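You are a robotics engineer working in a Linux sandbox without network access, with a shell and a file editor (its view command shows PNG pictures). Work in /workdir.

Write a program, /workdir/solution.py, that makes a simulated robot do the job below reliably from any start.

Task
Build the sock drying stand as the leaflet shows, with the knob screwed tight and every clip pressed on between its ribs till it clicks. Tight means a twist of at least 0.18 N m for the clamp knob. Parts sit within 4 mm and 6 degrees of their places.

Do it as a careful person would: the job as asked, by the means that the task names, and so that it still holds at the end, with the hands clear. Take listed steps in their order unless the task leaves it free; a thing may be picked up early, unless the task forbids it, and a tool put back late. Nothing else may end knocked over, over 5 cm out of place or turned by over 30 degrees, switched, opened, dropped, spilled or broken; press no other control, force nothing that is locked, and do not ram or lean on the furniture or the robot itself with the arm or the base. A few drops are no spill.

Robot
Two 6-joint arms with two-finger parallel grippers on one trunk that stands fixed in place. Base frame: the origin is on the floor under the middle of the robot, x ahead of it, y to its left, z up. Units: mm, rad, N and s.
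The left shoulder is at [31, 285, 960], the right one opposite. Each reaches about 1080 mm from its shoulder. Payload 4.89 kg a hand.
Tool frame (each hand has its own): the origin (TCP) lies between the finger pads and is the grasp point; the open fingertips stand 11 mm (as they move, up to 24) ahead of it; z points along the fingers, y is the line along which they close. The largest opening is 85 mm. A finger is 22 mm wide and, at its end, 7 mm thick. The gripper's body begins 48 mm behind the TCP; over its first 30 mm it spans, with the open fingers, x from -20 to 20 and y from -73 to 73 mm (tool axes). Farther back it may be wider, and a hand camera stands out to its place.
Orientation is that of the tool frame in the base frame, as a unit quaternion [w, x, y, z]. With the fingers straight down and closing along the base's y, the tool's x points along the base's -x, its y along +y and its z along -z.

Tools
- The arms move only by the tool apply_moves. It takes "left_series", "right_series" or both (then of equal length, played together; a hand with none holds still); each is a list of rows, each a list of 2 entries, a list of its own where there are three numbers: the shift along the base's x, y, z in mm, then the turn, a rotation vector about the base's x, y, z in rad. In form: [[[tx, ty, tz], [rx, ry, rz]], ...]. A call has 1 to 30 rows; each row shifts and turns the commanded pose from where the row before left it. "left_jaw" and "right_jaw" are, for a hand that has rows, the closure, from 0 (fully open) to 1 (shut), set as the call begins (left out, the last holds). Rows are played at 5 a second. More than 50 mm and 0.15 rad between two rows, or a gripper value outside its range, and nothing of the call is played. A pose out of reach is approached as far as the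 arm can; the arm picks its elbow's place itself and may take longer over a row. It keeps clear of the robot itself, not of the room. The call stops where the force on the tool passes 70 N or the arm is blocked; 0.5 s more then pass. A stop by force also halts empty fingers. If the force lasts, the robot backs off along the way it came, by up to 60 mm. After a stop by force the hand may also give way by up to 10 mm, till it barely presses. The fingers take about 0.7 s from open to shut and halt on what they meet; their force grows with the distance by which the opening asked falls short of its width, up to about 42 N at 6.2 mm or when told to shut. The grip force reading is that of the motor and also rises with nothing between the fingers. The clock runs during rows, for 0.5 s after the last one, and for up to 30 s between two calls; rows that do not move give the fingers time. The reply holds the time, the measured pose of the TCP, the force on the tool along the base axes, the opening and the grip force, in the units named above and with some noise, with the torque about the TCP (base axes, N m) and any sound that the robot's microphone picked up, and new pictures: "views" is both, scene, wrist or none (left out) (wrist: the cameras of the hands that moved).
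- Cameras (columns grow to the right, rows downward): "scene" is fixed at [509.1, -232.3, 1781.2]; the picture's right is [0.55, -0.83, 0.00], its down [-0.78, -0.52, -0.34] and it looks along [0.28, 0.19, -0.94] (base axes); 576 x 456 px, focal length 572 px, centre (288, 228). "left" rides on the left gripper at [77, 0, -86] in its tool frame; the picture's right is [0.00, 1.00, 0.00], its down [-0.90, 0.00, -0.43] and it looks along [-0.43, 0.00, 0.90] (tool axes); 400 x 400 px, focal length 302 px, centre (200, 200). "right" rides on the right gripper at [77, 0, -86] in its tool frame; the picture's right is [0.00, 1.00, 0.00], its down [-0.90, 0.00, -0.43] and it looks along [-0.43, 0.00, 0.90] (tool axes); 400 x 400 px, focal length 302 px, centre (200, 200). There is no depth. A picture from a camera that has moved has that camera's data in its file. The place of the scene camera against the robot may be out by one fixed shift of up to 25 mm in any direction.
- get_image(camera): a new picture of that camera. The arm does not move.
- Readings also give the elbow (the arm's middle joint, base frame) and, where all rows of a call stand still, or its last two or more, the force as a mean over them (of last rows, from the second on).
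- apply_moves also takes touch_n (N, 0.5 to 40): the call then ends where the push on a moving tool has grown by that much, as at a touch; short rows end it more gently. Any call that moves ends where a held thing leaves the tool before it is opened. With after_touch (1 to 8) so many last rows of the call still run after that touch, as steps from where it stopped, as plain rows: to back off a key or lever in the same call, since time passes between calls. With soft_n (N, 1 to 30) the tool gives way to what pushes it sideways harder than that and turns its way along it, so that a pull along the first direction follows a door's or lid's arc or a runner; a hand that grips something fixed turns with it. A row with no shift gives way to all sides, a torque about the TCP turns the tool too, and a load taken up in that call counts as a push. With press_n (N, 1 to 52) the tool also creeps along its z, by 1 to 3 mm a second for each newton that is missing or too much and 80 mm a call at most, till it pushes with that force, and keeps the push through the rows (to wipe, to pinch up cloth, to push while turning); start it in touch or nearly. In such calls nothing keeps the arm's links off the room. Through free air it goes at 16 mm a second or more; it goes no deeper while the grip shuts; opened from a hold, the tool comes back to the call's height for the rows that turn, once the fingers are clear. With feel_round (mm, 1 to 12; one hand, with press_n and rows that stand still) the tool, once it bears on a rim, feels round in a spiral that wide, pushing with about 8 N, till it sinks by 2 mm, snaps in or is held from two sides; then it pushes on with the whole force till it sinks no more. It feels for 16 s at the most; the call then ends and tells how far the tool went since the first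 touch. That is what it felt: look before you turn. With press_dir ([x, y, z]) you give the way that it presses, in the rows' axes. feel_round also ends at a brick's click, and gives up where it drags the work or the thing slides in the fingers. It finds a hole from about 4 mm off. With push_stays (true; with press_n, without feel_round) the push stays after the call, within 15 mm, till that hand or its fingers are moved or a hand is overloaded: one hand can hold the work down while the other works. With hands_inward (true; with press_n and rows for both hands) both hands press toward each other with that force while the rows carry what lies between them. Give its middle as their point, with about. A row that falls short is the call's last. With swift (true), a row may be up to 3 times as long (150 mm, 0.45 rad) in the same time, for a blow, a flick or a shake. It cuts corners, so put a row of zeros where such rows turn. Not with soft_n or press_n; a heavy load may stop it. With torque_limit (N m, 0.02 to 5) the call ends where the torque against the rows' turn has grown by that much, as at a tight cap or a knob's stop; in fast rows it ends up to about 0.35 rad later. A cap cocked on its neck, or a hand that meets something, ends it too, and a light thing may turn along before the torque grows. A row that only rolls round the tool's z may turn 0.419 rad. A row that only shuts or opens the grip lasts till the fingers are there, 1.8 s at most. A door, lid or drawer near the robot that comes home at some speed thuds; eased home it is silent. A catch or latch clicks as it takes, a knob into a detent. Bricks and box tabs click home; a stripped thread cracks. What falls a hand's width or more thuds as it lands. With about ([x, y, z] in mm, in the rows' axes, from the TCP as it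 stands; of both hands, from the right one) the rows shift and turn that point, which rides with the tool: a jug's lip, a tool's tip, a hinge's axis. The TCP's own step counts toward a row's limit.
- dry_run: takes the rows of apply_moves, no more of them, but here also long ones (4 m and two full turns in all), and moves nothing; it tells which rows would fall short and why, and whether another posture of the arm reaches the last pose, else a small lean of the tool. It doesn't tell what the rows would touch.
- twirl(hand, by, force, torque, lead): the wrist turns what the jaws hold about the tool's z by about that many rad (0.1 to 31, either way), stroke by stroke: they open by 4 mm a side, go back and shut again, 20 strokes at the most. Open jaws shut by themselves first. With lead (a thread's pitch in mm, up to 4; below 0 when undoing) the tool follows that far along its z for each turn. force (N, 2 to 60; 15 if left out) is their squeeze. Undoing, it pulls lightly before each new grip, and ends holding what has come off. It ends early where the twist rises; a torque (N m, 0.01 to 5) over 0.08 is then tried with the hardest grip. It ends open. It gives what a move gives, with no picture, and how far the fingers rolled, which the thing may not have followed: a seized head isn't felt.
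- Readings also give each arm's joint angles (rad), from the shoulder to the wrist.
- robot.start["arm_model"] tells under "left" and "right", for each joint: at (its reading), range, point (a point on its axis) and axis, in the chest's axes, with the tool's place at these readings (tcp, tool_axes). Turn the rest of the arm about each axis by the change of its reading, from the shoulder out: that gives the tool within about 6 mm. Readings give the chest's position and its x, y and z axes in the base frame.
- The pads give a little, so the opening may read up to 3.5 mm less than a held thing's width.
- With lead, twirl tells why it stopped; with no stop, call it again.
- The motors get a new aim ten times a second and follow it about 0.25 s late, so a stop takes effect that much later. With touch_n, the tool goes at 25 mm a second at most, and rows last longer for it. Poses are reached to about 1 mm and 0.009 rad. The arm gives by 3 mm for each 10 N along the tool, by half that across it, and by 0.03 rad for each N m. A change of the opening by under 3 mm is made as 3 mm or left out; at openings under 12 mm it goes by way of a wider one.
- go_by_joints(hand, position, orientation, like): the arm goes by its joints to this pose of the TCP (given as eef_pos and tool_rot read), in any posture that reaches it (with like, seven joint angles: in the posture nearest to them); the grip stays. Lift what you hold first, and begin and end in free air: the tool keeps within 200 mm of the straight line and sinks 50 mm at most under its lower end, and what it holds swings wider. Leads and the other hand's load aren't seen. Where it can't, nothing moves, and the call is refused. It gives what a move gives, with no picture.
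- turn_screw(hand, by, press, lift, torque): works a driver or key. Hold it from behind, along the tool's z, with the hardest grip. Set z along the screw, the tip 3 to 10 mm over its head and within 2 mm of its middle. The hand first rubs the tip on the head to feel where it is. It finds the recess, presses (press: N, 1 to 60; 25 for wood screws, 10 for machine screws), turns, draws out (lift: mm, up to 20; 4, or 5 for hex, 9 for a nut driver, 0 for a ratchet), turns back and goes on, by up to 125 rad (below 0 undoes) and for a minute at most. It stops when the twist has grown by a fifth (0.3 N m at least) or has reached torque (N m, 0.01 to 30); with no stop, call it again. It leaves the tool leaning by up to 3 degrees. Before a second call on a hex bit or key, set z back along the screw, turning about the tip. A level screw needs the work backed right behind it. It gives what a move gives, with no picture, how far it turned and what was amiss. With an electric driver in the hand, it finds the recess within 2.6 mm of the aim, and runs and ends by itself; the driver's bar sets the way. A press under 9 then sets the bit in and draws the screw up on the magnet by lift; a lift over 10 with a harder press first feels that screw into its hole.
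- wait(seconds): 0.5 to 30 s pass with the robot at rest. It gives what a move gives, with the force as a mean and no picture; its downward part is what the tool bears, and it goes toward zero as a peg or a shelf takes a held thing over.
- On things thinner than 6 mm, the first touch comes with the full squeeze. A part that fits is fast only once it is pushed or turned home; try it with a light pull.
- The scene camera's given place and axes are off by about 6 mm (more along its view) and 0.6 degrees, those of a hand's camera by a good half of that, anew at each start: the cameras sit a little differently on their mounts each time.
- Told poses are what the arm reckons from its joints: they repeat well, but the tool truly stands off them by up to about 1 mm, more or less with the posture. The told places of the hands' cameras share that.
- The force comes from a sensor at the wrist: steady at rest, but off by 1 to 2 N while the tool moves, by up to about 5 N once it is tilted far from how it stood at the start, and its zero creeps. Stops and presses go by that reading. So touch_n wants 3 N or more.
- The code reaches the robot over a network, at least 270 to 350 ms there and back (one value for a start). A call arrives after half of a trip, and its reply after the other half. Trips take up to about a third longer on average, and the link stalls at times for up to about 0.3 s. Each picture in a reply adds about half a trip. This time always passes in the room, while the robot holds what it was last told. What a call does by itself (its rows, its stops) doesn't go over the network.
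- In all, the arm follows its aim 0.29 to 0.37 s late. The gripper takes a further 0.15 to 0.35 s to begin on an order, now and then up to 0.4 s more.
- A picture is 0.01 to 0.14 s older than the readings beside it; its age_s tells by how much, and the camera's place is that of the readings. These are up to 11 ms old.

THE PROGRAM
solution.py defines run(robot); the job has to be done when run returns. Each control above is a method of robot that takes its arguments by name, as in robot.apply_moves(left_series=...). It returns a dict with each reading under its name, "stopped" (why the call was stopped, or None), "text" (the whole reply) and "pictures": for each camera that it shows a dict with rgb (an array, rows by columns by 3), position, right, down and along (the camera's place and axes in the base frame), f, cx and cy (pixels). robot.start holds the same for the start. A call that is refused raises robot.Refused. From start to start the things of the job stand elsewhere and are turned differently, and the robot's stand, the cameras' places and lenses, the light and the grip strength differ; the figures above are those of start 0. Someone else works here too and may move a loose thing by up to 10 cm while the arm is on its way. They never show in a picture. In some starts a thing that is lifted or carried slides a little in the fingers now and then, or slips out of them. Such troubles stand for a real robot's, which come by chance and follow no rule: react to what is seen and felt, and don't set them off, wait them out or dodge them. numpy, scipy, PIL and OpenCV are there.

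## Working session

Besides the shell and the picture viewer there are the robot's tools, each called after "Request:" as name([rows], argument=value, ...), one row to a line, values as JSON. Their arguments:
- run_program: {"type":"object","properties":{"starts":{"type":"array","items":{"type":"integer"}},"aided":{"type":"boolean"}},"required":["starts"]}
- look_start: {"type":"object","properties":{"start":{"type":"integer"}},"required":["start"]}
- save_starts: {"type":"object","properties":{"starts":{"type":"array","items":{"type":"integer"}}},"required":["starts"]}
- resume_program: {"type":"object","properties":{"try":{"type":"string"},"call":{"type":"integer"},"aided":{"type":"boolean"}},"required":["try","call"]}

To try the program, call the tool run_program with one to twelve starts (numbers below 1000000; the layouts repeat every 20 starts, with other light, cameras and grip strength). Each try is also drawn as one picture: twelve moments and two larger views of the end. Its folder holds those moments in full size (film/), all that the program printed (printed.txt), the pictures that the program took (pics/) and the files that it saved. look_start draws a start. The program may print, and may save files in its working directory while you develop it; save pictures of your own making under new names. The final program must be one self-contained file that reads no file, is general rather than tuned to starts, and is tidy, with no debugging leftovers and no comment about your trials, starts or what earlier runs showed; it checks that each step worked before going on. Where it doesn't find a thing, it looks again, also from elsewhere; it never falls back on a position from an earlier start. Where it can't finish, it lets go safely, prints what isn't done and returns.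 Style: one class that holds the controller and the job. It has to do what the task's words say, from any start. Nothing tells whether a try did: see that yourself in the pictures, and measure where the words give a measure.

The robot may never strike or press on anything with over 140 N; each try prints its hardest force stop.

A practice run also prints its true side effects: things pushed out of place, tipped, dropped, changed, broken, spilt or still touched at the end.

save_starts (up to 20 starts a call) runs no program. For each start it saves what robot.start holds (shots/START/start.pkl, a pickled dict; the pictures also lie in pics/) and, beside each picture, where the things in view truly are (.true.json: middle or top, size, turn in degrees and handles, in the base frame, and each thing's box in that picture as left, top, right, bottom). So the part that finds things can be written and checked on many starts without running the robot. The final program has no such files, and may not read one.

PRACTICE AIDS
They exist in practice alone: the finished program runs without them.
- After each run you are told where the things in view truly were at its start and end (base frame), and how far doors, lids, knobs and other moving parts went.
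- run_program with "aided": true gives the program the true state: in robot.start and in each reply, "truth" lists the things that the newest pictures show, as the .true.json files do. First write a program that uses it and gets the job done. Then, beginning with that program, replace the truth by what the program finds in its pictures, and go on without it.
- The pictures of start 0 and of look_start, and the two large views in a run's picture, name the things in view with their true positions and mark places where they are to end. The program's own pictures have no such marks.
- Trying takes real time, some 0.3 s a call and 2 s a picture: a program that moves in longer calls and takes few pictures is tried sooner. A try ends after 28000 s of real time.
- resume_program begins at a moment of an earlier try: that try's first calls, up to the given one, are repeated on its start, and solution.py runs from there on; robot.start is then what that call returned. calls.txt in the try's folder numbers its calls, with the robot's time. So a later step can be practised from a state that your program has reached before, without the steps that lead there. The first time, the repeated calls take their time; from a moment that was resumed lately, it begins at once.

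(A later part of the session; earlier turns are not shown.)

```bash
cd /workdir && cat src/a_geom.py && cat my/footer.py my/show.py
```

```text
"""Builds the sock drying stand of the leaflet.

Foot, pole, hub, four arms, knob, blue clips on the inner slots, yellow clips on the outer ones.
Every thing is a model of convex solids that is fitted to the hand cameras' pictures.  A planner
chooses hands and grasps, with a set-down or a handover where one grasp will not do.
Lengths are in mm, angles in rad, and poses are 4 x 4 matrices in the base frame.
"""
import functools
import itertools
from types import SimpleNamespace as Record

import cv2
import numpy as np
from scipy.spatial import ConvexHull
from scipy.spatial.distance import cdist
from scipy.spatial.transform import Rotation

cv2.setNumThreads(1)

# ---------------------------------------------------------------------------- geometry

X, Y, Z = np.eye(3)
QUARTER = np.pi / 2
DEGREE = np.pi / 180
TABLE = 740.0
HANDS = ("left", "right")
norm, inverse = np.linalg.norm, np.linalg.inv


def turn(vector):
    return cv2.Rodrigues(np.array(vector, float))[0]


def turn_between(start, end):
    """The rotation vector, in base axes, that turns one pose into another."""
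    return Rotation.from_matrix(end[:3, :3] @ start[:3, :3].T).as_rotvec()


def pose(place=(0, 0, 0), rotation=(0, 0, 0)):
    """A pose from a place and a rotation vector or matrix."""
    result = np.eye(4)
    result[:3, :3] = rotation if np.ndim(rotation) == 2 else turn(rotation)
    result[:3, 3] = place
    return result


def shifted(start, shift):
    return pose(start[:3, 3] + shift, start[:3, :3])


def placed(at, points):
    return np.asarray(points, float) @ at[:3, :3].T + at[:3, 3]


def unit(vector):
    return vector / norm(vector, axis=-1, keepdims=True)


def heading_of(at):
    return np.arctan2(at[1, 0] - at[0, 1], at[0, 0] + at[1, 1])


def apart(a, b):
    """The level distance between points."""
    return norm((np.asarray(a) - b)[..., :2], axis=-1)


def tool_axes(pointing, closing):
    return np.column_stack([np.cross(closing, pointing), closing, pointing])


def box(xs, ys, zs):
    return np.array(list(itertools.product(xs, ys, zs)), float)


def square(half, zs):
    return box((-half, half), (-half, half), zs)


def drum(radius, zs, sides):
    angles = np.arange(sides) * 2 * np.pi / sides
    return np.array([(radius * np.cos(a), radius * np.sin(a), z) for z in zs for a in angles])


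def slab(half, outline):
    """A solid of an outline in (y, z) that reaches equally far to both sides along x."""
    return np.array([(x, y, z) for x in (-half, half) for y, z in outline], float)


def rectangle(x, y, half_x, half_y, z):
    return np.array([(x + a * half_x, y + b * half_y, z)
                     for a, b in ((1, 1), (-1, 1), (-1, -1), (1, -1))], float)


def make_shape(solids, rims=()):
    """A union of convex solids (colour, corners), with the rims (colour, loop, facing) of holes.

    Each edge keeps the two planes that meet in it and a point on its near side.  A rim's
    second plane faces no camera, so that it counts as an outline whenever its face is seen.
    """
    planes, edges = [], []
    for colour, corners in solids:
        faces = ConvexHull(corners).equations
        faces = faces[np.unique(faces.round(3) + 0.0, axis=0, return_index=True)[1]]
        planes.append(faces)
        touches = np.abs(corners @ faces[:, :3].T + faces[:, 3]) < 1e-2
        for i, j in zip(*np.nonzero(np.triu(touches.astype(int) @ touches.T > 1, 1))):
            first, second = faces[touches[i] & touches[j]][:2]
            edges.append((corners[i], corners[j], first, second, corners.mean(0), colour, False))
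    for colour, loop, facing in rims:
        for a, b in zip(loop, np.roll(loop, -1, 0)):
            edges.append((a, b, np.append(facing, -facing @ a), (0, 0, 0, -1),
                          a + b - loop.mean(0), colour, True))
    most = max(map(len, planes))
    corners = np.vstack([points for _, points in solids])
    middle = (corners.min(0) + corners.max(0)) / 2
    names = ("a", "b", "first", "second", "near", "colour", "rim")
    return Record(
        colours=np.array([colour for colour, _ in solids]), corners=corners,
        splits=np.cumsum([len(points) for _, points in solids])[:-1],
        planes=np.array([np.pad(faces, ((0, most - len(faces)), (0, 0)), "edge") for faces in planes]),
        edges=Record(**dict(zip(names, map(np.array, zip(*edges))))),
        middle=middle, half=corners.max(0) - middle, radius=norm(corners - middle, axis=1).max())


def distance_to(thing, points):
    """A lower bound of each point's distance from a thing, negative within it."""
    shape, local = thing.shape, placed(inverse(thing.pose), points)
    by_faces = (shape.planes[..., :3] @ local.T + shape.planes[..., 3:]).max(1).min(0)
    by_box = norm(np.maximum(np.abs(local - shape.middle) - shape.half, 0), axis=1)
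    return np.where(by_box > 0, np.maximum(by_faces, by_box), by_faces)


def middle_of(thing):
    return placed(thing.pose, thing.shape.middle)


# ---------------------------------------------------------------------------- the things

BATTEN_TOP = 24.0
DISC_TOP = 11.0


def clip_shape(colour):
    leg = ([(6.5, 34), (10.5, 34), (10.5, 48), (6.5, 48)],
           [(8.5, 0), (13.4, 0), (15.8, 23), (15.8, 29.76), (10.5, 34), (6.5, 34), (6.5, 30)],
           [(18.3, 0), (23, 0), (23, 24), (15.8, 29.76), (15.8, 23)])
    return make_shape([(colour, box((-8, 8), (-10.5, 10.5), (48, 53)))]
                      + [(colour, slab(8, [(side * y, z) for y, z in outline]))
                         for outline in leg for side in (1, -1)])


SHAPES = dict(
    foot=make_shape([("grey", drum(85, (0, DISC_TOP), 64)), ("grey", square(16, (DISC_TOP, 44)))],
                    [("grey", rectangle(0, 0, 8.5, 8.5, 44), Z)]),
    pole=make_shape([("mirror", square(8, (0, 201))), ("steel", drum(4, (201, 231), 8)),
                     ("white", box((-8.1, -7.9), (-8, 8), (0, 201))),
                     ("teal", square(13, (32, 38))), ("teal", square(13, (172, 178)))]),
    hub=make_shape([("teal", square(29, (0, 24)))],
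                   [("teal", rectangle(*hole, z), facing) for z, facing in ((24, Z), (0, -Z))
                    for hole in ((0, 0, 8.5, 8.5), (20, 0, 4.5, 5.5), (-20, 0, 4.5, 5.5),
                                 (0, 20, 5.5, 4.5), (0, -20, 5.5, 4.5))]),
    arm=make_shape([("white", box((-6, 130), (-6, 6), (0, 14))),
                    ("white", np.vstack([box((-4, 4), (-5, 5), (0, -16)), box((-2.5, 2.5), (-3.5, 3.5), (-20,))]))]
                   + [("white", box((x - 1, x + 1), (-6, 6), (14, 17))) for x in (41.7, 62.2, 98, 118.3)]),
    knob=make_shape([("teal", drum(24.2, (0, 4), 24)), ("teal", drum(16.3, (4, 22), 24))]
                    + [("teal", box((-18, 18), (-1.8, 1.8), (4, 22)) @ turn(k * QUARTER / 2 * Z)) for k in range(4)],
                    [("teal", drum(4.25, (z,), 8), facing) for z, facing in ((22, Z), (0, -Z))]),
    blue=clip_shape("blue"),
    yellow=clip_shape("yellow"),
    batten=make_shape([("tan", box((-35, 35), (-90, 90), (0, BATTEN_TOP)))]),
    leaflet=make_shape([("white", np.vstack([box((0, 200), (-210, 210), (0,)), box((100,), (-210, 210), (266,))]))]))


def make_thing(kind, at):
    """A thing; once it is built into the stand, base is the part that bears it."""
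    return Record(kind=kind, shape=SHAPES[kind], pose=at, base=None)


def without(things, *unwanted):
    return [thing for thing in things if not any(thing is other for other in unwanted)]


def lying(kind, rotation):
    """The pose of a part that is so turned and lies on the table, its middle over the origin."""
    shape, at = SHAPES[kind], pose(rotation=rotation)
    x, y, _ = placed(at, shape.middle)
    return shifted(at, (-x, -y, TABLE - placed(at, shape.corners)[:, 2].min()))


def fingertip(opening):
    """How far the fingertips stand ahead of the TCP."""
    return np.sqrt(57.1 ** 2 - (opening / 2 - 4.9) ** 2) - 32.5


@functools.lru_cache(maxsize=None)
def gripper_shape(opening):
    """The fingers as they hide things from the hand's own camera."""
    inner, tip = opening / 2, fingertip(opening)
    outlines = ((11, [(inner, tip), (inner + 7.5, tip), (inner + 7.5, tip - 37.5), (inner, tip - 37.5)]),
                (9, [(inner + 7, tip - 2), (inner + 16, tip - 12), (inner + 18, tip - 37), (inner + 7, tip - 37)]),
                (15, [(inner + 1, tip - 36), (inner + 18, tip - 28), (inner + 33, tip - 50), (inner + 1, tip - 52)]),
                (21, [(inner + 1, tip - 42), (inner + 33, tip - 46), (74, -78), (60, -100), (5, -100), (5, -85)]))
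    return make_shape([("dark", slab(half, [(side * y, z) for y, z in outline]))
                       for half, outline in outlines for side in (1, -1)])


# ============================== development logger (not part of the final program)
import builtins, pickle, time, traceback, sys
import os
_LOG = None
TMAX = 1500
def log(*a):
    builtins.print(*a, file=_LOG, flush=True)
def _pz(at):
    return f"{at[:3,3].round(1).tolist()} hd{np.degrees(heading_of(at)):.1f} up{at[2,:3].round(2).tolist()}"
class _Wrap:
    def __init__(s, robot):
        s.r, s.start, s.Refused, s.n, s.replies, s.t = robot, robot.start, robot.Refused, 0, [], 0
        s.cpu = time.process_time(); s.pics = 0; s.truth = None
    def __getattr__(s, name):
        def call(**k):
            cpu = time.process_time() - s.cpu
            if s.t > TMAX or os.path.exists('/workdir/STOP'): raise TimeoutError('dev stop')
            r = getattr(s.r, name)(**k); s.n += 1
            h = 'left' if 'left_series' in k else 'right'
            opts = {a: (round(b, 2) if isinstance(b, float) else b) for a, b in k.items() if 'series' not in a and b != 'none'}
            extra = [l for l in r['text'].split('\n') if l and not l.startswith(('left_', 'right_', 'chest', 'time_s', 'stopped'))]
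            log(f"    #{s.n} t{r['time_s']:.1f} cpu{cpu:.1f} {h[0]} n{len(k.get(h+'_series',()))} {opts} p{r[h+'_eef_pos']} F{r[h+'_contact_force']} Tz{r[h+'_wrist_torque'][2]} o{r[h+'_opening']} g{r[h+'_grasp_force']} {(r['stopped'] or '')[:90]} {' | '.join(e[:160] for e in extra)}")
            s.t = r['time_s']
            keep = dict(r); keep['args'] = k; keep['n'] = s.n
            keep['pictures'] = {c: {**p, 'rgb': cv2.imencode('.png', np.asarray(p['rgb'], np.uint8))[1]} for c, p in (r.get('pictures') or {}).items()}
            if r.get('pictures'):
                s.truth = r.get('truth')
                keep['belief'] = [(t.kind, t.pose.copy(), bool(t.base)) for t in s.job.things]
                keep['mounts'] = {a.name: a.mount for a in s.job.arms}
            pickle.dump(keep, s.file); s.file.flush()
            s.cpu = time.process_time()
            return r
        return call
    def versus(s, thing):
        T = s.truth
        T = T['things'] if isinstance(T, dict) else T
        name = dict(hub='hub', arm='stand arm').get(thing.kind, thing.kind)
        mid = middle_of(thing) if thing.kind != 'arm' else placed(thing.pose, (62, 0, -1.5))
        c = [t for t in T or [] if name in t['name']]
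        if not c: return ''
        t = min(c, key=lambda t: norm(mid - t['centre']))
        return f"err{(mid - t['centre']).round(1).tolist()} yaw{np.degrees(np.arctan2(thing.pose[1,0], thing.pose[0,0])):.0f}/{t['yaw']} tilt{np.degrees(np.arccos(np.clip(thing.pose[2,2],-1,1))):.0f}/{t['tilt']}"
def _fmt(x):
    if isinstance(x, Record):
        if hasattr(x, 'kind'): return f"{x.kind}@{x.pose[:3,3].round().tolist()}"
        if hasattr(x, 'share'): return f"fit(n{x.count} s{x.share:.2f} w{x.weakest:.2f})"
        if hasattr(x, 'mirror'): return x.name
        if hasattr(x, 'hook'): return f"{_fmt(x.part)} {x.arm.name} dir{(x.part.pose@x.hook.pose)[:3,2].round(2).tolist()} shift{x.shift.round().tolist()} n{len(x.hook.points)}"
        if hasattr(x, 'meeting'):
            tool = x.part.pose @ x.grasp.pose
            return (f"plan({_fmt(x.part)} up{x.part.pose[2,:3].round(1).tolist()} {x.arm.name} w{x.grasp.width} dir{tool[:3,2].round(2).tolist()} cost{x.cost:.1f}"
                    + (f" HANDOVER@{x.meeting[:3,3].round().tolist()}" if x.meeting is not None else '')
                    + (f" seat@{x.seat.pose[:3,3].round().tolist()})" if x.seat else f" SETDOWN@{_pz(x.spot)})"))
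        return '.'
    if isinstance(x, np.ndarray): return _pz(x) if x.shape == (4, 4) else str(x.round().tolist())
    return str(x)[:40]
def _trace(name, before=True):
    inner = getattr(StandBuilder, name)
    def outer(self, *a, **k):
        if before: log(f"{name} {' '.join(_fmt(x) for x in a if not isinstance(x,(list,tuple)))}")
        r = inner(self, *a, **k)
        if not before:
            th = [x.part if hasattr(x, 'mirror') else x for x in a if isinstance(x, Record) and (hasattr(x, 'kind') or getattr(x, 'part', None))]
            log(f"  {name} {' '.join(_fmt(x) for x in th)} -> {_fmt(r)} {self.robot.versus(th[0]) if th else ''}")
        return r
    setattr(StandBuilder, name, outer)
for _n in 'survey search carry_out hand_over set_down seat_part slide_foot tighten inspect put_away let_go take rake'.split():
    _trace(_n)
for _n in 'refit see_held shows_seated restore push_home'.split():
    _trace(_n, False)
_fit = fit
def run(robot, folder='.'):
    global _LOG, print
    _LOG = open(folder + '/log.txt', 'w')
    w = _Wrap(robot); w.file = open(folder + '/replies.pkl', 'wb')
    pickle.dump({k: v for k, v in robot.start.items() if k != 'pictures'}, w.file)
    said = []
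    def print(*a):
        log('!!', *a); said.append(f"{w.t:.0f}s " + ' '.join(map(str, a)))
    w.job = job = StandBuilder(w)
    try:
        job.build()
    except Exception:
        log(traceback.format_exc()); said.append('CRASH ' + traceback.format_exc()[-300:])
    log('END', w.t, 'site', job.site is not None and _pz(job.site))
    for t in job.things: log('  ', t.kind, _pz(t.pose), bool(t.base))
    builtins.print(f"{len(said)-1} setbacks;", said[-1], 'calls', w.n, 'cpu', round(time.process_time()))
    return job, said
"""show.py folder n1 n2 ... : pictures of calls with the belief of the NEXT picture-less overlay"""
exec(open('/workdir/my/dev.py').read())
def replies(d):
    f=open(d+'/replies.pkl','rb'); out=[]
    try:
        while 1: out.append(pickle.load(f))
    except (EOFError,pickle.UnpicklingError): pass
    return out
def view_of(r):
    h,p=next(iter(r['pictures'].items())); p=dict(p); p['rgb']=cv2.imdecode(p['rgb'],1)
    return make_view(p,tool_of(r,h),r[h+'_opening'],r['mounts'][h])
def belief(r): return [make_thing(k,a) for k,a,b in r['belief']]
if __name__=='__main__' and len(sys.argv)>1:
    ims=[]; ov=True; sc=1.3
    for a in sys.argv[1:]:
        if a=='-n': ov=False
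        elif a.startswith('x'): sc=float(a[1:])
        elif not a.isdigit():
            d=a if '/' in a else sorted(glob.glob(f'/workdir/runs/*_start{a[1:]}'))[-1]; R={r['n']:r for r in replies(d)[1:]}
        else:
            r=R[int(a)]; v=view_of(r); im=overlay(v,belief(r) if ov else [],sc); cv2.putText(im,d.split('/')[-1][-8:]+' #'+a,(4,14),0,.5,(0,255,0),1); ims.append(im)
    cv2.imwrite('/workdir/tmp/a.png',grid(ims,min(len(ims),max(1,int(1650/(400*sc))))))
```

```bash
cd /workdir && cat src/b_vision.py
```

```text
# ---------------------------------------------------------------------------- vision

# How far a fit may shift (mm) and turn (rad) a thing from where it is thought to be.
ON_TABLE = (15, 15, 0.05, 1e-3, 1e-3, 0.3)
SEEN_BEFORE = (2.5, 2.5, 0.05, 1e-3, 1e-3, 0.04)
AS_GRASPED = (1.0, 0.3, 0.5, 0.003, 0.01, 0.003)
SLID = (5, 0.3, 5, 0.003, 0.15, 0.003)
OFFERED = (2, 2, 0.7, 0.005, 0.005, 0.02)

PADS = make_shape([("dark", np.array([(x, side * y, z) for y in (42.5, 44.5) for x, z in
                                      ((11, -27), (11, 7.5), (8.5, 10), (-8.5, 10), (-11, 7.5), (-11, -27))]))
                   for side in (1, -1)])


def rest(kind, rotation, headings, period=2 * np.pi, usual=True, lift=0.0):
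    """One way for a thing to lie on a level top, at evenly spread headings."""
    return Record(usual=usual, poses=[pose(lift * Z, Z * period * k / headings) @ lying(kind, rotation)
                                      for k in range(headings)])


def clip_rests(kind):
    return [rest(kind, 0 * X, 12, np.pi), rest(kind, QUARTER * Y, 24),
            rest(kind, np.pi * X, 12, np.pi, usual=False), rest(kind, QUARTER * X, 24, usual=False)]


RESTS = dict(
    foot=[rest("foot", 0 * X, 6, QUARTER)],
    batten=[rest("batten", 0 * X, 24, np.pi)],
    hub=[rest("hub", 0 * X, 9, QUARTER), rest("hub", QUARTER * X, 12, np.pi, usual=False)],
    pole=[rest("pole", QUARTER * Y, 72)],
    knob=[rest("knob", 0 * X, 3, QUARTER / 2), rest("knob", np.pi * X, 1, usual=False),
          rest("knob", -109 * DEGREE * X, 18, usual=False)],
    arm=[rest("arm", QUARTER * X, 48), rest("arm", -QUARTER * X, 48), rest("arm", 8.9 * DEGREE * Y, 48),
         rest("arm", np.pi * X, 48, usual=False)],
    blue=clip_rests("blue"), yellow=clip_rests("yellow"))
ACROSS_BATTEN = rest("arm", 0 * X, 48, lift=-20)
LEAST_AREA = dict(foot=6000, batten=2000, hub=900, pole=1100, knob=450, arm=550, blue=300, yellow=300)
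SUPPORTS = dict(batten=BATTEN_TOP, foot=DISC_TOP)


def ramp(values, low, high):
    return np.clip((values - low) / (high - low), 0, 1)


def colour_maps(rgb):
    """How far each pixel is of each colour (0 to 1), with the table's brown as the reference."""
    log = np.log(cv2.GaussianBlur(rgb, (0, 0), 0.6) + 4)
    red, blue, light = log[..., 0] - log[..., 1], log[..., 2] - log[..., 1], log.mean(2)
    for least_red, most_blue in ((0.05, -0.08), (0.12, -0.17)):
        brown = (red > least_red) & (blue < most_blue) & (blue > -0.6) & (light > 4.3)
        if brown.sum() > 2000:
            red, blue = red - np.median(red[brown]) + 0.2, blue - np.median(blue[brown]) - 0.26
    light = light - (np.median(light[brown]) if brown.sum() > 2000 else 5.0)
    warmth, yellowness = (red - blue) / 0.46, -1.3 * red - blue
    lit = ramp(light, -1.5, -1.1)
    cool = ramp(-red, 0.1, 0.22) * lit
    bluish = ramp((blue + 0.26) / np.maximum(0.2 - red, 0.05), 0.45, 0.58)
    neutral = ramp(warmth, 0.7, 0.45) * (1 - cool)
    return dict(
        blue=ramp(blue - red, 0.1, 0.28) * bluish * lit, teal=cool * (1 - bluish),
        yellow=ramp(yellowness, 0.24, 0.4) * ramp(-blue, 0.3, 0.45) * lit,
        white=neutral * ramp(light + 0.3 * warmth, 0.1, 0.25), steel=neutral,
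        grey=neutral * ramp(warmth, 0.55, 0.3) * ramp(light, 0.45, 0.25),
        tan=ramp(yellowness + 0.4 * np.maximum(light, 0), 0.08, 0.16) * ramp(warmth, 0.5, 0.7) * ramp(light, -0.4, -0.2),
        dark=ramp(light, -0.3, -0.7))


def make_view(picture, tool, opening, mount):
    """A hand camera's picture; mount is what that camera's told place lacks, in tool axes."""
    rgb = np.asarray(picture["rgb"], np.float32)
    return Record(
        rgb=rgb, size=rgb.shape[:2], maps=colour_maps(rgb), focal=picture["f"],
        eye=np.array(picture["position"], float) + tool[:3, :3] @ mount,
        axes=np.array([picture[name] for name in ("right", "down", "along")], float),
        centre=np.array([picture["cx"], picture["cy"]]) - 0.5,
        gripper=Record(shape=gripper_shape(round(opening)), pose=tool))


def project(view, points):
    local = (points - view.eye) @ view.axes.T
    return view.centre + view.focal * local[..., :2] / np.maximum(local[..., 2:], 5)


def in_view(view, point):
    return np.abs(project(view, point) - view.centre).max() < 0.5 * view.size[0]


def rays(view, pixels):
    return unit((pixels - view.centre) / view.focal @ view.axes[:2] + view.axes[2])


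def at_height(view, pixels, z):
    """Where the rays of these pixels come down to a height."""
    along = rays(view, pixels)
    return view.eye + along * (z - view.eye[2]) / np.minimum(along[..., 2:], -0.05)


def sample(image, pixels):
    """An image's values between its pixels, at an array of rows of places."""
    pixels = pixels.astype(np.float32)
    return cv2.remap(image, pixels[..., 0], pixels[..., 1], cv2.INTER_LINEAR, borderMode=cv2.BORDER_REPLICATE)


def silhouette(view, shape, at, colour=None):
    """The mask of a shape in a view, or of its solids of one colour."""
    mask = np.zeros(view.size, np.uint8)
    pixels = np.round(np.clip(project(view, placed(at, shape.corners)), -3000, 3000) * 16).astype(np.int32)
    for corners, own_colour in zip(np.split(pixels, shape.splits), shape.colours):
        if colour in (None, own_colour):
            cv2.fillConvexPoly(mask, cv2.convexHull(corners), 1, shift=4)
    return mask


def first_hits(view, pixels, things):
    """The distance, the colour and the thing's index of what the ray of each pixel meets first."""
    along = rays(view, pixels)
    depth, colour, owner = np.full(len(along), np.inf), np.full(len(along), "", "U8"), np.full(len(along), -1)
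    for index, thing in enumerate(things):
        way = middle_of(thing) - view.eye
        near = np.nonzero(way @ way - np.maximum(along @ way, 0) ** 2 < thing.shape.radius ** 2)[0]
        if len(near):
            planes = thing.shape.planes
            slope = planes[..., :3] @ (along[near] @ thing.pose[:3, :3]).T + 1e-9
            reach = -(planes @ np.append(placed(inverse(thing.pose), view.eye), 1))[..., None] / slope
            enter = np.where(slope < 0, reach, 0).max(1)
            enter[enter >= np.where(slope > 0, reach, np.inf).min(1)] = np.inf
            nearer = enter.min(0) < depth[near]
            hit = near[nearer]
            depth[hit], owner[hit] = enter.min(0)[nearer], index
            colour[hit] = thing.shape.colours[enter.argmin(0)[nearer]]
    return depth, colour, owner


def outline(view, thing, others):
    """Points along those edges of a thing that should show, with their outward normals in the view."""
    edges = thing.shape.edges
    eye = np.append(placed(inverse(thing.pose), view.eye), 1)
    a, b, near = project(view, placed(thing.pose, [edges.a, edges.b, edges.near]))
    shows = ((edges.first @ eye > 0) != (edges.second @ eye > 0)) & ~np.isin(edges.colour, ("mirror", "steel"))
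    if thing.shape is SHAPES["pole"] and thing.pose[2, 0] > -0.9:
        shows &= edges.colour != "white"    # the polished pole looks white only where it faces up
    counts = np.where(shows, np.clip((norm(b - a, axis=1) - 1) // 2.5, 0, 70), 0).astype(int)
    edge = np.repeat(np.arange(len(counts)), counts)
    share = (np.arange(len(edge)) - (np.cumsum(counts) - counts)[edge] + 1) / (counts[edge] + 1)
    points = placed(thing.pose, edges.a[edge] + share[:, None] * (edges.b - edges.a)[edge])
    pixels, normals = project(view, points), unit((b - a)[edge][:, ::-1] * (1, -1))
    normals *= np.sign(((pixels - near[edge]) * normals).sum(1))[:, None]
    colours, rim = edges.colour[edge], edges.rim[edge]
    depth, colour, owner = (values.reshape(2, -1) for values in first_hits(
        view, np.vstack([pixels - normals, pixels + 2 * normals]), [thing, *others]))
    keep = ((owner[0] == 0) & (colour[0] == colours) & (rim | (colour[1] != colours))
            & (depth[1] > norm(points - view.eye, axis=1) - 4)
            & (np.minimum(pixels, np.array(view.size[::-1]) - 1 - pixels).min(1) > 3))
    return points[keep], pixels[keep], normals[keep], colours[keep], rim[keep]


def outlines(view, things, others):
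    """The outlines of several things, which may hide one another, as one."""
    parts = [outline(view, thing, without(things, thing) + others) for thing in things]
    return Record(**dict(zip(("points", "pixels", "normals", "colours", "rim"), map(np.concatenate, zip(*parts)))))


def edge_offsets(view, line, reach):
    """How far out along each normal the picture's edge lies (px), and how clear it is (0 to 1)."""
    steps = np.arange(-reach - 2, reach + 2.1, 0.5)
    spots = line.pixels[:, None] + steps[:, None] * line.normals[:, None]
    aside = 0.6 * (line.normals[:, ::-1] * (1, -1))[:, None]
    rgb = (sample(view.rgb, spots + aside) + sample(view.rgb, spots - aside)) / 2
    within = np.zeros(spots.shape[:2])
    for colour in set(line.colours):
        within[line.colours == colour] = sample(view.maps[colour], spots[line.colours == colour])
    if line.rim.any():
        light = rgb[line.rim].mean(2)
        within[line.rim] *= ramp(light / (np.percentile(light * within[line.rim], 75) + 1), 0.55, 0.85)
    slope = norm(rgb[:, 5:-3] - rgb[:, 3:-5], axis=2)
    leaves = np.clip(within[:, :-8] - within[:, 8:], 0, 1)
    steps = steps[4:-4]
    merit = np.sqrt(slope) * (0.1 + leaves) * (1 - 0.4 * (steps / reach) ** 2)
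    merit[:, 1:-1] *= (slope[:, 1:-1] >= slope[:, :-2]) & (slope[:, 1:-1] >= slope[:, 2:])
    best, row = merit[:, 1:-1].argmax(1) + 1, np.arange(len(merit))
    before, peak, after = (slope[row, best + k] for k in (-1, 0, 1))
    offsets = steps[best] + 0.25 * (after - before) / np.maximum(2 * peak - before - after, 1e-3)
    return offsets, ramp(peak, 3, 12) * (0.15 + 0.85 * leaves[row, best]) * (merit[row, best] > 0)


def fit(view, things, others, spread, frame=None, reaches=(7, 4, 2.5, 2), start=np.eye(4)):
    """Moves things as one body onto the picture's edges, as far as spread allows in frame's axes.

    Gives that motion, the number of edge points, the share of them that found their edge,
    and the least such share among those that face one way.
    """
    frame = pose(middle_of(things[0])) if frame is None else frame
    stiffness = np.diag(1 / np.array([*spread, 0.4]) ** 2)
    change, motion = np.append(start[:3, 3], [*turn_between(np.eye(4), start), 0]), frame @ start @ inverse(frame)
    for reach in reaches:
        line = outlines(view, [Record(shape=thing.shape, pose=motion @ thing.pose) for thing in things], others)
        if len(line.points) < 8:
            return Record(motion=np.eye(4), count=0, share=0.0, weakest=0.0)
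        offsets, clarity = edge_offsets(view, line, reach)
        wanted, points = (line.pixels * line.normals).sum(1) + offsets, placed(inverse(motion), line.points)
        for scale in reach * np.array([1, 0.5, 0.3, 0.3]):
            world = placed(motion, points)
            pixels = project(view, world)
            misses = wanted - (pixels * line.normals).sum(1) - change[6]
            lean = ((pixels - view.centre) * line.normals).sum(1, keepdims=True)
            pull = ((view.focal * line.normals @ view.axes[:2] - lean * view.axes[2])
                    / ((world - view.eye) @ view.axes[2])[:, None])
            slopes = np.column_stack([pull @ frame[:3, :3], np.cross(world - frame[:3, 3], pull) @ frame[:3, :3],
                                      np.ones(len(pull))])
            weighted = slopes.T * (0.7 * clarity / (1 + (misses / scale) ** 2))
            change += np.linalg.solve(weighted @ slopes + stiffness, weighted @ misses - stiffness @ change)
            motion = frame @ pose(change[:3], change[3:6]) @ inverse(frame)
    found, weights = ramp(clarity, 0.1, 0.4) * ramp(np.abs(misses), 1.6, 0.8), 1 + 2 * line.rim
    facing = (line.normals @ drum(1, (0,), 36)[:18, :2].T) ** 8
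    return Record(motion=motion, count=len(found), share=np.average(found, weights=weights),
                  weakest=((found @ facing + 1) / (facing.sum(0) + 1)).min())


def best_fit(view, things, others, spread, frame, starts, reaches=(12, 7, 4, 2.5, 2)):
    """The best of the fits from where the things are thought to be and from further starts."""
    best = fit(view, things, others, spread, frame, reaches)
    for start in starts:
        if best.share > 0.8 and best.weakest > 0.6:
            break
        result = fit(view, things, others, spread, frame, reaches, start)
        if result.share + result.weakest > best.share + best.weakest + 0.1 and result.count > best.count / 2:
            best = result
    return best


def mount_error(view):
    """What a camera's told place lacks (tool axes), from where it sees its open fingers' pads."""
    tool = view.gripper.pose
    result = best_fit(view, [Record(shape=PADS, pose=tool)], [], (6, 6, 6, 1e-3, 1e-3, 1e-3), tool,
                      map(pose, box((-4, 4), (-3, 3), (-6, 6))), (14, 8, 4, 2, 2))
    return -(inverse(tool) @ result.motion @ tool)[:3, 3], result.share


def evidence(view, kind, others):
    """For each colour of a kind: 1 where a pixel has it, -1 where not, 0 where other things may be."""
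    hidden = silhouette(view, view.gripper.shape, view.gripper.pose)
    for other in others:
        if other.kind not in SUPPORTS:
            hidden |= silhouette(view, other.shape, other.pose)
    hidden = cv2.dilate(hidden, np.ones((5, 5), np.uint8))
    doubt = np.max([view.maps[colour] for colour in ("blue", "yellow", "teal", "white", "steel", "dark")], 0)
    if kind == "batten":
        hidden |= cv2.dilate((view.maps["white"] > 0.5).astype(np.uint8), np.ones((5, 5), np.uint8))
    return {colour: (1 - hidden) * (view.maps[colour] - (1 - view.maps[colour]) * (1 - 0.7 * doubt))
            for colour in set(SHAPES[kind].colours) - {"mirror"}}


def support_under(point, others, margin=0.0):
    """The batten or the foot, if one of them lies under a point."""
    for other in others:
        if other.kind in SUPPORTS and distance_to(other, [(*point[:2], TABLE + 0.01)])[0] < margin:
            return other
    return None


def guesses(view, kind, maps, pixel, others):
    """For each way of resting, the poses near a pixel whose silhouettes cover the most evidence."""
    shape, spot = SHAPES[kind], at_height(view, pixel, TABLE + 12)
    rests = [(None, way) for way in RESTS[kind]]
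    support = support_under(spot, others, 0.7 * shape.radius) if kind not in SUPPORTS else None
    if support:
        rests += [(support, way) for way in RESTS[kind] + [ACROSS_BATTEN] * (kind == "arm" and support.kind == "batten")]
    axes = tool_axes(unit(spot - view.eye), unit(np.cross(spot - view.eye, view.axes[0]))).T
    per_mm, half = min(0.7, 50 / shape.radius), 1.1 * shape.radius
    small, large = (Record(eye=view.eye, axes=axes, focal=per_mm * norm(spot - view.eye),
                           size=(2 * reach + 1,) * 2, centre=np.full(2, reach))
                    for reach in (int(half * per_mm), int(1.8 * half * per_mm)))
    grid = project(view, view.eye + 100 * rays(large, np.indices(large.size)[::-1].transpose(1, 2, 0)))
    seen = np.minimum(grid, np.array(view.size[::-1]) - 1 - grid).min(2) >= 0
    windows = {colour: sample(cv2.GaussianBlur(values, (3, 3), 0), grid) * seen for colour, values in maps.items()}
    kept = []
    for support, way in rests:
        scored = []
        for at in way.poses:
            middle = placed(at, shape.middle) + (SUPPORTS[support.kind] * Z if support else 0)
            at = shifted(at, at_height(view, pixel, middle[2]) - placed(at, shape.middle))
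            scores = sum(cv2.matchTemplate(window, silhouette(small, shape, at, colour).astype(np.float32),
                                           cv2.TM_CCORR) for colour, window in windows.items())
            _, score, _, corner = cv2.minMaxLoc(scores)
            place = at_height(large, corner + small.centre, middle[2])
            if kind in SUPPORTS or support_under(place, others) is support:
                scored.append((score, way.usual, shifted(at, place - placed(at, shape.middle))))
        chosen = []
        for option in sorted(scored, key=lambda option: -option[0]):
            differs = all(norm(turn_between(option[2], other[2])) > 0.6 for other in chosen)
            if len(way.poses) < 7 or differs and len(chosen) < 2:
                chosen.append(option)
        kept += chosen
    best = max([option[0] for option in kept], default=0)
    return [(usual, at) for score, usual, at in kept if score > 0.55 * best]


def coverage(view, maps, thing):
    """The evidence that a thing's silhouette covers, and all that it could, in square mm."""
    pixels = np.argwhere(silhouette(view, thing.shape, thing.pose))[:, ::-1]
    stride = 1 + len(pixels) // 3000
    pixels = pixels[::stride]
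    colours = first_hits(view, pixels, [thing])[1]
    values = np.concatenate([maps[colour][tuple(pixels[colours == colour].T[::-1])] for colour in maps])
    return np.array([values.sum(), np.abs(values).sum()]) * stride * (norm(middle_of(thing) - view.eye) / view.focal) ** 2


def judge(views, all_maps, kind, at, others):
    """Fits a guess to the first view and weighs it against the evidence and the edges of them all."""
    thing, covered, edges = make_thing(kind, at), np.zeros(2), np.zeros(2)
    for view, maps in zip(views, all_maps):
        if view is views[0]:
            result = fit(view, [thing], [view.gripper, *others], ON_TABLE)
            thing.pose = at = result.motion @ at
            thing.seen = coverage(view, maps, thing)[1]
        else:
            result = fit(view, [thing], [view.gripper, *others], SEEN_BEFORE, reaches=(5, 2.5, 2))
            at = result.motion @ thing.pose
        covered += coverage(view, maps, make_thing(kind, at))
        edges += result.count * np.array([result.share, 1])
    thing.fill, thing.share = covered[0] / max(covered[1], 1), edges[0] / max(edges[1], 1)
    thing.score = covered[0] * thing.share
    return thing


def seeds(view, maps, kind):
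    """The middles of the patches where a kind may lie, each with its promise and its mask."""
    mask = (np.max([maps[colour] for colour in maps if colour != "steel"], 0) > 0.3).astype(np.uint8)
    unseen = np.pad(np.abs(list(maps.values())).max(0)[2:-2, 2:-2] < 1e-6, 2, constant_values=True)
    unseen = cv2.dilate(unseen.astype(np.uint8), np.ones((5, 5), np.uint8))
    count, labels, stats, middles = cv2.connectedComponentsWithStats(mask)
    cut = np.bincount(labels[unseen > 0], minlength=count)
    for label in range(1, count):
        spot = at_height(view, middles[label], TABLE + 12)
        area = stats[label, cv2.CC_STAT_AREA] * (norm(spot - view.eye) / view.focal) ** 2
        if area > LEAST_AREA[kind] and 540 < spot[0] < 1230 and abs(spot[1]) < 750:
            patch = labels == label
            if kind != "pole" or (maps["teal"][patch] > 0.3).sum() > 15:
                promise = min(area / LEAST_AREA[kind], 3) - cut[label] / 10 - norm(middles[label] - view.centre) / 200
                yield promise, middles[label], patch


def find(views, kind, others, count, near=None, within=np.inf):
    """Finds up to so many things of a kind, besides the others, that lie at rest in the views."""
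    found, rejected = [], [np.zeros(view.size, bool) for view in views]
    for _ in range(count + 5):
        if len(found) == count:
            break
        all_maps = [evidence(view, kind, others + found) for view in views]
        options = []
        for index, view in enumerate(views):
            for promise, pixel, patch in seeds(view, all_maps[index], kind):
                way = 0 if near is None else norm(at_height(view, pixel, near[2]) - near)
                if rejected[index][patch].mean() < 0.5 and way < within:
                    options.append((promise - way / 5, index, pixel, patch))
        if not options:
            break
        _, index, pixel, patch = max(options, key=lambda option: option[0])
        spot = at_height(views[index], pixel, TABLE + 12)
        order = [index] + [k for k, view in enumerate(views) if k != index and in_view(view, spot)]
        judged = [(judge([views[k] for k in order], [all_maps[k] for k in order], kind, at, others + found), usual)
                  for usual, at in guesses(views[index], kind, all_maps[index], pixel, others + found)]
        best = max(judged, key=lambda pair: pair[0].score * (1 if pair[1] else 0.85), default=[None])[0]
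        if best and best.fill > (0.7 if kind in SUPPORTS else 0.35) and best.share > 0.5 and best.seen > LEAST_AREA[kind]:
            found.append(best)
        else:
            rejected[index] |= patch
    return found


def find_leaflet(views):
    """The leaflet, from the longest straight white edge that faces the robot; views look away from it."""
    points = []
    for view in views:
        free = cv2.dilate(silhouette(view, view.gripper.shape, view.gripper.pose), np.ones((9, 9), np.uint8)) == 0
        pale = view.maps["steel"] > 0.5
        rows, columns = np.nonzero(pale[1:] & ~pale[:-1] & free[1:])
        points.append(at_height(view, np.column_stack([columns, rows + 1.0]), TABLE)[:, :2])
    points = np.unique(np.round(np.vstack(points) / 3) * 3, axis=0)
    points = points[(points[:, 0] > 800) & (points[:, 0] < 1200) & (np.abs(points[:, 1]) < 650)]
    best, most = None, 50
    for heading in np.arange(-45, 46) * DEGREE:
        depth, side = (points @ turn(heading * Z)[:2, :2]).T
        cells = np.histogram2d(depth, side, (np.arange(300, 1500, 3), np.arange(-1400, 1400, 4)))[0]
        cells = cv2.dilate((cells > 0).astype(np.float32), np.ones((3, 1), np.uint8))
        votes = cv2.GaussianBlur(cv2.boxFilter(cells, -1, (105, 1), normalize=False), (9, 3), 0)
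        _, score, _, (column, row) = cv2.minMaxLoc(votes)
        if score > most:
            best, most = pose(rotation=heading * Z) @ pose((301.5 + 3 * row, 4 * column - 1398, TABLE)), score
    return None if best is None else make_thing("leaflet", best)
```

```bash
cd /workdir && cat src/c_plan.py
```

```text
# ---------------------------------------------------------------------------- the robot's arms

UPPER_ARM, FOREARM, SIDESTEP, WRIST, HAND = 425.0, 392.0, 134.0, 100.0, 242.0
SPARE = np.array([0.1, 0.1, 0.28, 0.15, 0.1, 0.15])      # joint travel that a plan leaves for corrections
STRETCHED = SPARE * (1, 1, 0.25, 1, 1, 1)                # the same for a part that lies far off
ROW_SHIFT, ROW_TURN, ROW_ROLL, MOST_ROWS = 46.0, 0.138, 0.4, 30
FREE = 12.0                # clearance of fast moves
CRUISE = TABLE + 55        # no loose part stands higher than this


def make_arm(start, hand):
    """An arm's data.  The left arm is worked out as the mirror image of the right one."""
    model = start["arm_model"][hand]
    limits = np.delete(model["range"], 2, 0) + (0.04, -0.04)
    limits[4] = 0.25, 2.8
    return Record(name=hand, base=np.add(start["chest position"], model["point"][0]), limits=limits,
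                  mirror=np.array([1, -1 if hand == "left" else 1, 1]), mount=0 * X, part=None, clicked=False)


def dot(a, b):
    return (a * b).sum(-1)


def swung(angle, first, second):
    """The directions at these angles from a first axis towards a second one."""
    return np.cos(angle)[..., None] * first + np.sin(angle)[..., None] * second


def solve(arm, tools, spare=0.0):
    """The joint angles for tool poses, with the elbow up; nan where a pose is out of range."""
    tools = np.asarray(tools)
    across, pointing = tools[..., :3, 0] * arm.mirror, tools[..., :3, 2] * arm.mirror
    wrist = (tools[..., :3, 3] - arm.base) * arm.mirror - HAND * pointing
    with np.errstate(invalid="ignore"):
        heading = np.arctan2(wrist[..., 1], wrist[..., 0]) - np.arcsin(SIDESTEP / apart(wrist, 0))
        out, side = swung(heading, X, Y), swung(heading, Y, -X)
        pitch = np.arctan2(-dot(pointing, out), -pointing[..., 2])
        axis = swung(pitch, out, -Z)
        far, high = dot(wrist - WRIST * axis, out), (wrist - WRIST * axis)[..., 2]
        elbow = np.arccos((far ** 2 + high ** 2 - UPPER_ARM ** 2 - FOREARM ** 2) / (2 * UPPER_ARM * FOREARM))
        shoulder = np.arctan2(far, high) - np.arctan2(FOREARM * np.sin(elbow), UPPER_ARM + FOREARM * np.cos(elbow))
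        roll = np.arctan2(dot(np.cross(across, axis), pointing), -dot(across, axis))
        joints = np.stack([heading, shoulder, elbow, shoulder + elbow - pitch,
                           np.arccos(dot(pointing, side)), roll], -1)
        within = ((joints > arm.limits[:, 0] + spare) & (joints < arm.limits[:, 1] - spare)).all(-1)
    return np.where(within[..., None], joints, np.nan)


def forward(arm, joints):
    """The tool poses for rows of joint angles, and spheres (x, y, z, radius) that cover the links."""
    heading, shoulder, elbow, wrist, bend, roll = np.atleast_2d(joints).T
    out, side, pitch = swung(heading, X, Y), swung(heading, Y, -X), shoulder + elbow - wrist
    upper, fore = UPPER_ARM * swung(shoulder, Z, out), FOREARM * swung(shoulder + elbow, Z, out)
    axis, pointing = swung(pitch, out, -Z), swung(bend, side, swung(pitch, -Z, -out))
    across = swung(roll, -axis, np.cross(axis, pointing)) * arm.mirror
    knuckle = upper + fore + SIDESTEP * side
    tools = np.tile(np.eye(4), (len(heading), 1, 1))
    tools[:, :3] = np.stack([across, np.cross(pointing * arm.mirror, across), pointing * arm.mirror,
                             arm.base + (knuckle + WRIST * axis + HAND * pointing) * arm.mirror], -1)
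    links = ([(k * upper + 138 * side, 70) for k in (0.5, 0.75, 1)]
             + [(upper + k * fore + 7 * side, 62 - 12 * k) for k in np.linspace(0, 1, 9)]
             + [(knuckle - k * side, 52) for k in (160, 90, 45)] + [(knuckle + k * axis, 52) for k in (-30, 10, 55)])
    return tools, np.stack([np.column_stack([arm.base + centre * arm.mirror, np.full(len(centre), radius)])
                            for centre, radius in links], 1)


@functools.lru_cache(maxsize=None)
def hand_spheres(opening):
    """Spheres that cover the gripper, its camera and the last joint, in tool axes."""
    inner, tip = opening / 2, fingertip(opening)
    half = ([(x, inner + 3.75, tip - z, 3.75) for x in (-7, 0, 7) for z in (3.75, 12, 22, 32)]
            + [(x, inner + 10, tip - z, 8) for x in (-4, 4) for z in (16, 28)]
            + [(0, inner + 19, tip - 44, 17), (0, 25, -68, 23), (0, 53, -68, 24), (0, 38, -95, 32)])
    return np.array(half + [(x, -y, z, radius) for x, y, z, radius in half]
                    + [(0, 0, -70, 23), (66, 0, -100, 33), (86, 0, -103, 33)]
                    + [(0, 0, -z, 49) for z in (105, 140, 175, 210, 245, 275)])


@functools.lru_cache(maxsize=None)
def part_points(kind):
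    """Points all along a part's edges."""
    edges = SHAPES[kind].edges
    points = np.vstack([np.linspace(a, b, 2 + int(norm(b - a) / 10)) for a, b in zip(edges.a, edges.b)])
    return points[np.unique(np.round(points / 7) + 0.0, axis=0, return_index=True)[1]]


def body(arm, joints, opening, load=None):
    """For each row of joint angles, the spheres of the whole arm and of a load (kind, pose in the tool).

    With several openings, the fingers are covered at each of them.
    """
    tools, links = forward(arm, joints)
    own = np.vstack([hand_spheres(round(each)) for each in np.atleast_1d(opening)])
    if load:
        own = np.vstack([own, np.pad(placed(load[1], part_points(load[0])), ((0, 0), (0, 1)))])
    centres = own[:, :3] @ tools[:, :3, :3].transpose(0, 2, 1) + tools[:, None, :3, 3]
    return np.hstack([np.dstack([centres, np.tile(own[:, 3], (len(tools), 1))]), links])


def clearance(spheres, things, other=None, floor=TABLE):
    """For each row of spheres, its least gap to a floor, to things and to the other arm's spheres."""
    centres, radii = spheres[..., :3], spheres[..., 3]
    gaps = centres[..., 2] - radii - floor
    for thing in things:
        way = centres - middle_of(thing)
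        near = dot(way, way) < (radii + thing.shape.radius + 2 * FREE) ** 2
        if near.any():
            gaps[near] = np.minimum(gaps[near], distance_to(thing, centres[near]) - radii[near])
    if other is not None:
        ways = cdist(centres.reshape(-1, 3), other[:, :3]) - other[:, 3]
        gaps = np.minimum(gaps, ways.min(1).reshape(gaps.shape) - radii)
    return gaps.min(1)


def rows_needed(tools):
    """For each step between these poses, the share of a row that it takes."""
    tools = np.asarray(tools)
    cosines = ((tools[1:, :3, :3] * tools[:-1, :3, :3]).sum((1, 2)) - 1) / 2
    return np.maximum(norm(np.diff(tools[:, :3, 3], axis=0), axis=1) / ROW_SHIFT,
                      np.arccos(np.clip(cosines, -1, 1)) / ROW_TURN)


def straight(start, end, step=ROW_SHIFT):
    """The poses, one a row, along a straight way."""
    shift, rotation = end[:3, 3] - start[:3, 3], turn_between(start, end)
    count = int(max(norm(shift) / step, norm(rotation) / ROW_TURN)) + 1
    return [pose(start[:3, 3] + k / count * shift, turn(k / count * rotation) @ start[:3, :3])
            for k in range(1, count + 1)]


def joint_way(arm, start, end, per_row=1):
    """The joint angles, so many a row, of an even move of all joints."""
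    rows = int(10 * rows_needed(forward(arm, np.linspace(start, end, 11))[0]).max()) + 1
    return np.linspace(start, end, per_row * rows + 1)[1:]


def route(arm, start, end, things, other, opening, load=None):
    """The tool poses, one a row, of a free way between two postures, or None."""
    def gaps(joints):
        spheres = body(arm, joints, opening, load)
        return np.array([clearance(spheres, [], None, CRUISE).min(), clearance(spheres, things, other).min()])

    def detours(joints):
        tool = forward(arm, joints)[0][0]
        inward = unit((arm.base - tool[:3, 3]) * (1, 1, 0))
        shifts = (0 * X, 50 * inward, 130 * inward, -150 * arm.mirror[1] * Y, -300 * arm.mirror[1] * Y)
        tools = [shifted(tool, up * Z + shift) for up in (25, 70, 130, 200, 280) for shift in shifts]
        if load:    # what slips out of the hand is to fall on the table
            tools = [via for via in tools if via[0, 3] > min(tool[0, 3] - 10, 680)]
        return [joints] + [via for via in solve(arm, tools, SPARE) if not np.isnan(via[0])]

    postures = detours(start)
    count = len(postures)
    postures += detours(end)
    places = forward(arm, postures)[0][:, :3, 3]
    least = {0: np.minimum(FREE, gaps(start)) - 2, count: np.minimum(FREE, gaps(end)) - 2}

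    @functools.lru_cache(maxsize=None)
    def free(a, b):
        needed = np.minimum(least.get(a, FREE), least.get(b, FREE))
        return a == b or (gaps(joint_way(arm, postures[a], postures[b], 3)) > needed).all()

    ways = [(0, a, b, count) for a in range(count) for b in range(count, len(postures))]
    for way in sorted(ways, key=lambda way: norm(np.diff(places[list(way)], axis=0), axis=1).sum()):
        if free(*way[:2]) and free(*way[2:]) and free(*way[1:3]):
            legs = [joint_way(arm, postures[a], postures[b]) for a, b in zip(way, way[1:]) if a != b]
            return list(forward(arm, np.vstack(legs))[0])
    return None


def way_out(arm, tool, direction, least, things, opening, load=None, other=None, spare=STRETCHED):
    """The nearest pose in free air, least or more along a straight line that the hand can follow."""
    for lengths in np.arange(0, 324, 12).reshape(3, -1):
        tools = np.array([shifted(tool, length * direction) for length in lengths])
        joints = solve(arm, tools, spare)
        reached = np.isnan(joints[:, 0]).cumsum() == 0
        if not reached[0]:
            return None
        spheres = body(arm, joints[reached], opening, load)
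        gaps = clearance(spheres, things, other)
        if lengths[0] == 0:
            needed = min(1, gaps[0] - 1) if load else 1    # a load starts out in touch with what bears it
        for at, length, gap, low in zip(tools, lengths, gaps, clearance(spheres, [], None, CRUISE)):
            if gap < needed:
                return None
            if length >= least and min(gap, low) > FREE and (
                    load or clearance(body(arm, solve(arm, at), 10), things)[0] > FREE / 2):
                return at
        if not reached[-1]:
            return None
    return None


# ---------------------------------------------------------------------------- grasps and seats

TILTS = np.array([0, 15, -15, 30, -30, 45, -45, 60, -60]) * DEGREE
SLACK = 18.0               # how much wider than a part the fingers open


def hold(closing, width, bite, beyond, toward=-Z, angles=(0, 180), final=(-1, -1), camera=0 * X,
         limit=np.inf, cost=0.0):
    """One way to hold a part, in its own axes.

    The fingers close on that width with their tips so far beyond the bite point.  They point at
    one of the angles (degrees) from toward, and reach no farther that way than limit.  At the
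    final angles, with the camera on that side, the hand can put the part into its seat.
    """
    return Record(**locals())


CLIP_HOLDS = [hold(Y, 21, (0, 0, 46), 9, angles=(0, 95), final=(0, 31), limit=-36),
              hold(X, 16, (0, 0, 40), 8, cost=1), hold(Z, 53, (0, 0, 26.5), 4, cost=3)]
HOLDS = dict(
    foot=[hold(axis, 32, (0, 0, 31), 10, limit=-15) for axis in (X, Y)],
    pole=[hold(axis, 16, (0, 0, z), 5, final=(40, 61), camera=-Z, cost=abs(z - 105) / 30)
          for axis in (X, Y) for z in (105, 75, 135)],
    hub=[hold(axis, 58, (0, 0, 12), 5, final=(0, 31)) for axis in (X, Y)],
    arm=[hold(Y, 12, (28, 0, 7), 4.5, final=(0, 31), camera=-X, limit=-1.5, angles=(0, 70)),
         hold(Y, 12, (80, 0, 7), 4.5, cost=1), hold(Z, 14, (80, 0, 7), 5), hold(Z, 14, (22, 0, 7), 5, cost=1),
         hold(X, 8, (0, 0, -8), 4, toward=Z, angles=(40, 50), cost=3)],
    knob=[way for axis in drum(1, (0,), 16)[1:8:2] for way in (
        hold(axis, 34.5, (0, 0, 15), 8, angles=(0, 95), final=(0, 16), limit=-6.5),
        hold(axis, 48, (0, 0, 2), 6, toward=Z, angles=(0, 95), cost=2))],
    blue=CLIP_HOLDS, yellow=CLIP_HOLDS)


def grasps(kind, at, floor):
    """The grasps of a part in a pose that keep the fingers above a floor; their poses are in its axes."""
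    up = at[2, :3]
    for way in HOLDS[kind]:
        if abs(way.closing @ up) > 0.3:
            continue
        down = unit((way.closing @ up) * way.closing - up)
        for tilt in TILTS:
            pointing = turn(tilt * way.closing) @ down
            angle = np.arccos(np.clip(pointing @ way.toward, -1, 1)) / DEGREE
            if not way.angles[0] <= angle <= way.angles[1]:
                continue
            corners = way.bite + way.beyond * pointing + np.outer((11, -11), np.cross(way.closing, pointing))
            corners -= way.toward * max(0, (corners @ way.toward).max() - way.limit)
            corners -= down * max(0, floor + 2.5 - placed(at, corners)[:, 2].min())
            for side in (1, -1):
                axes = tool_axes(pointing, side * way.closing)
                yield Record(pose=pose(corners.mean(0) - fingertip(way.width) * pointing, axes), width=way.width,
                             final=way.final[0] <= angle <= way.final[1] and axes[:, 0] @ way.camera >= 0,
                             cost=way.cost + 2 * tilt ** 2)


def hooks(part, base):
    """Ways to set the shut fingers behind a part and draw it along, best towards an arm's base.

    Each has the points of the part that will go with the fingers.
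    """
    points = placed(part.pose, part_points(part.kind))
    low = points[:, 2].min() + 6.5
    for swing, tilt, share in itertools.product((0, 0.5, -0.5, 1, -1, 1.6, -1.6), (0, 0.5, 0.78), (0.5, 0.13, 0.87)):
        pull = turn(swing * Z) @ unit((base - middle_of(part)) * (1, 1, 0))
        side = np.cross(pull, Z)
        across = points @ side - np.interp(share, (0, 1), ((points @ side).min(), (points @ side).max()))
        near = np.abs(across) < 16
        behind = (points @ pull - np.tan(tilt) * np.maximum(points[:, 2] - low, 0))[near].min() - 3.5 - 11 * np.cos(tilt)
        tip = behind * pull + (points[0] @ side - across[0]) * side + (low + 11 * np.sin(tilt)) * Z
        pointing = -np.cos(tilt) * Z - np.sin(tilt) * pull
        for closing in (side, -side):
            tool = pose(tip - fingertip(0) * pointing, tool_axes(pointing, closing))
            yield Record(pose=inverse(part.pose) @ tool, pull=pull, points=points if share == 0.5 else points[near],
                         cost=2 * abs(swing) + tilt + 2 * abs(share - 0.5))


def hands_fit(first, second):
    """Whether two open hands can be at these grasps of one part at the same time."""
    a, b = (hand_spheres(round(grasp.width + SLACK)) for grasp in (first, second))
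    return (cdist(placed(first.pose, a[:, :3]), placed(second.pose, b[:, :3])) - a[:, 3:] - b[:, 3]).min() > 2


def seat(base, places, turns, entry, rise, aside=0.0):
    """Where a kind goes on the part that bears it, and in how many turns about its own z.

    It may first touch at entry above its seat.  The hand stops to look at rise above it, and so far
    aside that the held part does not hide the other.
    """
    return Record(base=base, entry=entry, rise=rise, aside=aside,
                  poses=[place @ pose(rotation=2 * np.pi * k / turns * Z) for place in places for k in range(turns)])


THREAD, PITCH = 7.5, 1.25      # how far the knob goes down the stud once the threads meet, and how far a turn
SEATS = dict(
    pole=seat("foot", [pose((0, 0, 12))], 4, 32, 52),
    hub=seat("pole", [pose((0, 0, 178))], 4, 53, 71, 28),
    arm=seat("hub", [pose(rotation=k * QUARTER * Z) @ pose((20, 0, 24)) for k in range(4)], 1, 20, 50, 8),
    knob=seat("pole", [pose((0, 0, 216 + THREAD))], 4, 7.5, 27, 15),
    blue=seat("arm", [pose((52, 0, -34))], 2, 51, 69),
    yellow=seat("arm", [pose((108, 0, -34))], 2, 51, 69))
COUNTS = dict(foot=1, batten=1, hub=1, pole=1, knob=1, arm=4, blue=4, yellow=4)

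# The rests in which a part may be set down, each with the number of regrasps that it then still needs.
SET_DOWN = {kind: list(zip(ranks, RESTS[kind])) for kind, ranks in dict(
    pole=(0,), hub=(0, 1), knob=(0, 2, 1), arm=(1, 1, 0), blue=(0, 1), yellow=(0, 1)).items()}
SITE_HEADING = -13 * DEGREE    # the stand's arms then lie aslant to the reach of both hands

# The height at which a part pivots in its seat, and the play that it has there.
PLAY = dict(pole=(16, (0.7, 0.7, 1e-3, 0.02, 0.02, 0.03)), hub=(12, (0.3, 0.3, 1e-3, 0.03, 0.03, 0.02)),
            arm=(0, (0.2, 0.2, 1e-3, 1e-3, 0.04, 0.03)))


def seat_pose(kind, base, place):
    """The upright pose over which a part goes down into a seat of a base that may lean."""
    at, entry = base.pose @ place, SEATS[kind].entry
    return pose(placed(at, entry * Z) - entry * Z, heading_of(at) * Z)


def finished_stand(at):
    """The parts of the whole stand, with its foot in this pose."""
    things = [make_thing("foot", at)]
    for kind, where in SEATS.items():
        places = {tuple(place[:3, 3].round()): place for place in where.poses}.values()
        things += [make_thing(kind, base.pose @ place) for base in things if base.kind == where.base for place in places]
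    return things
```

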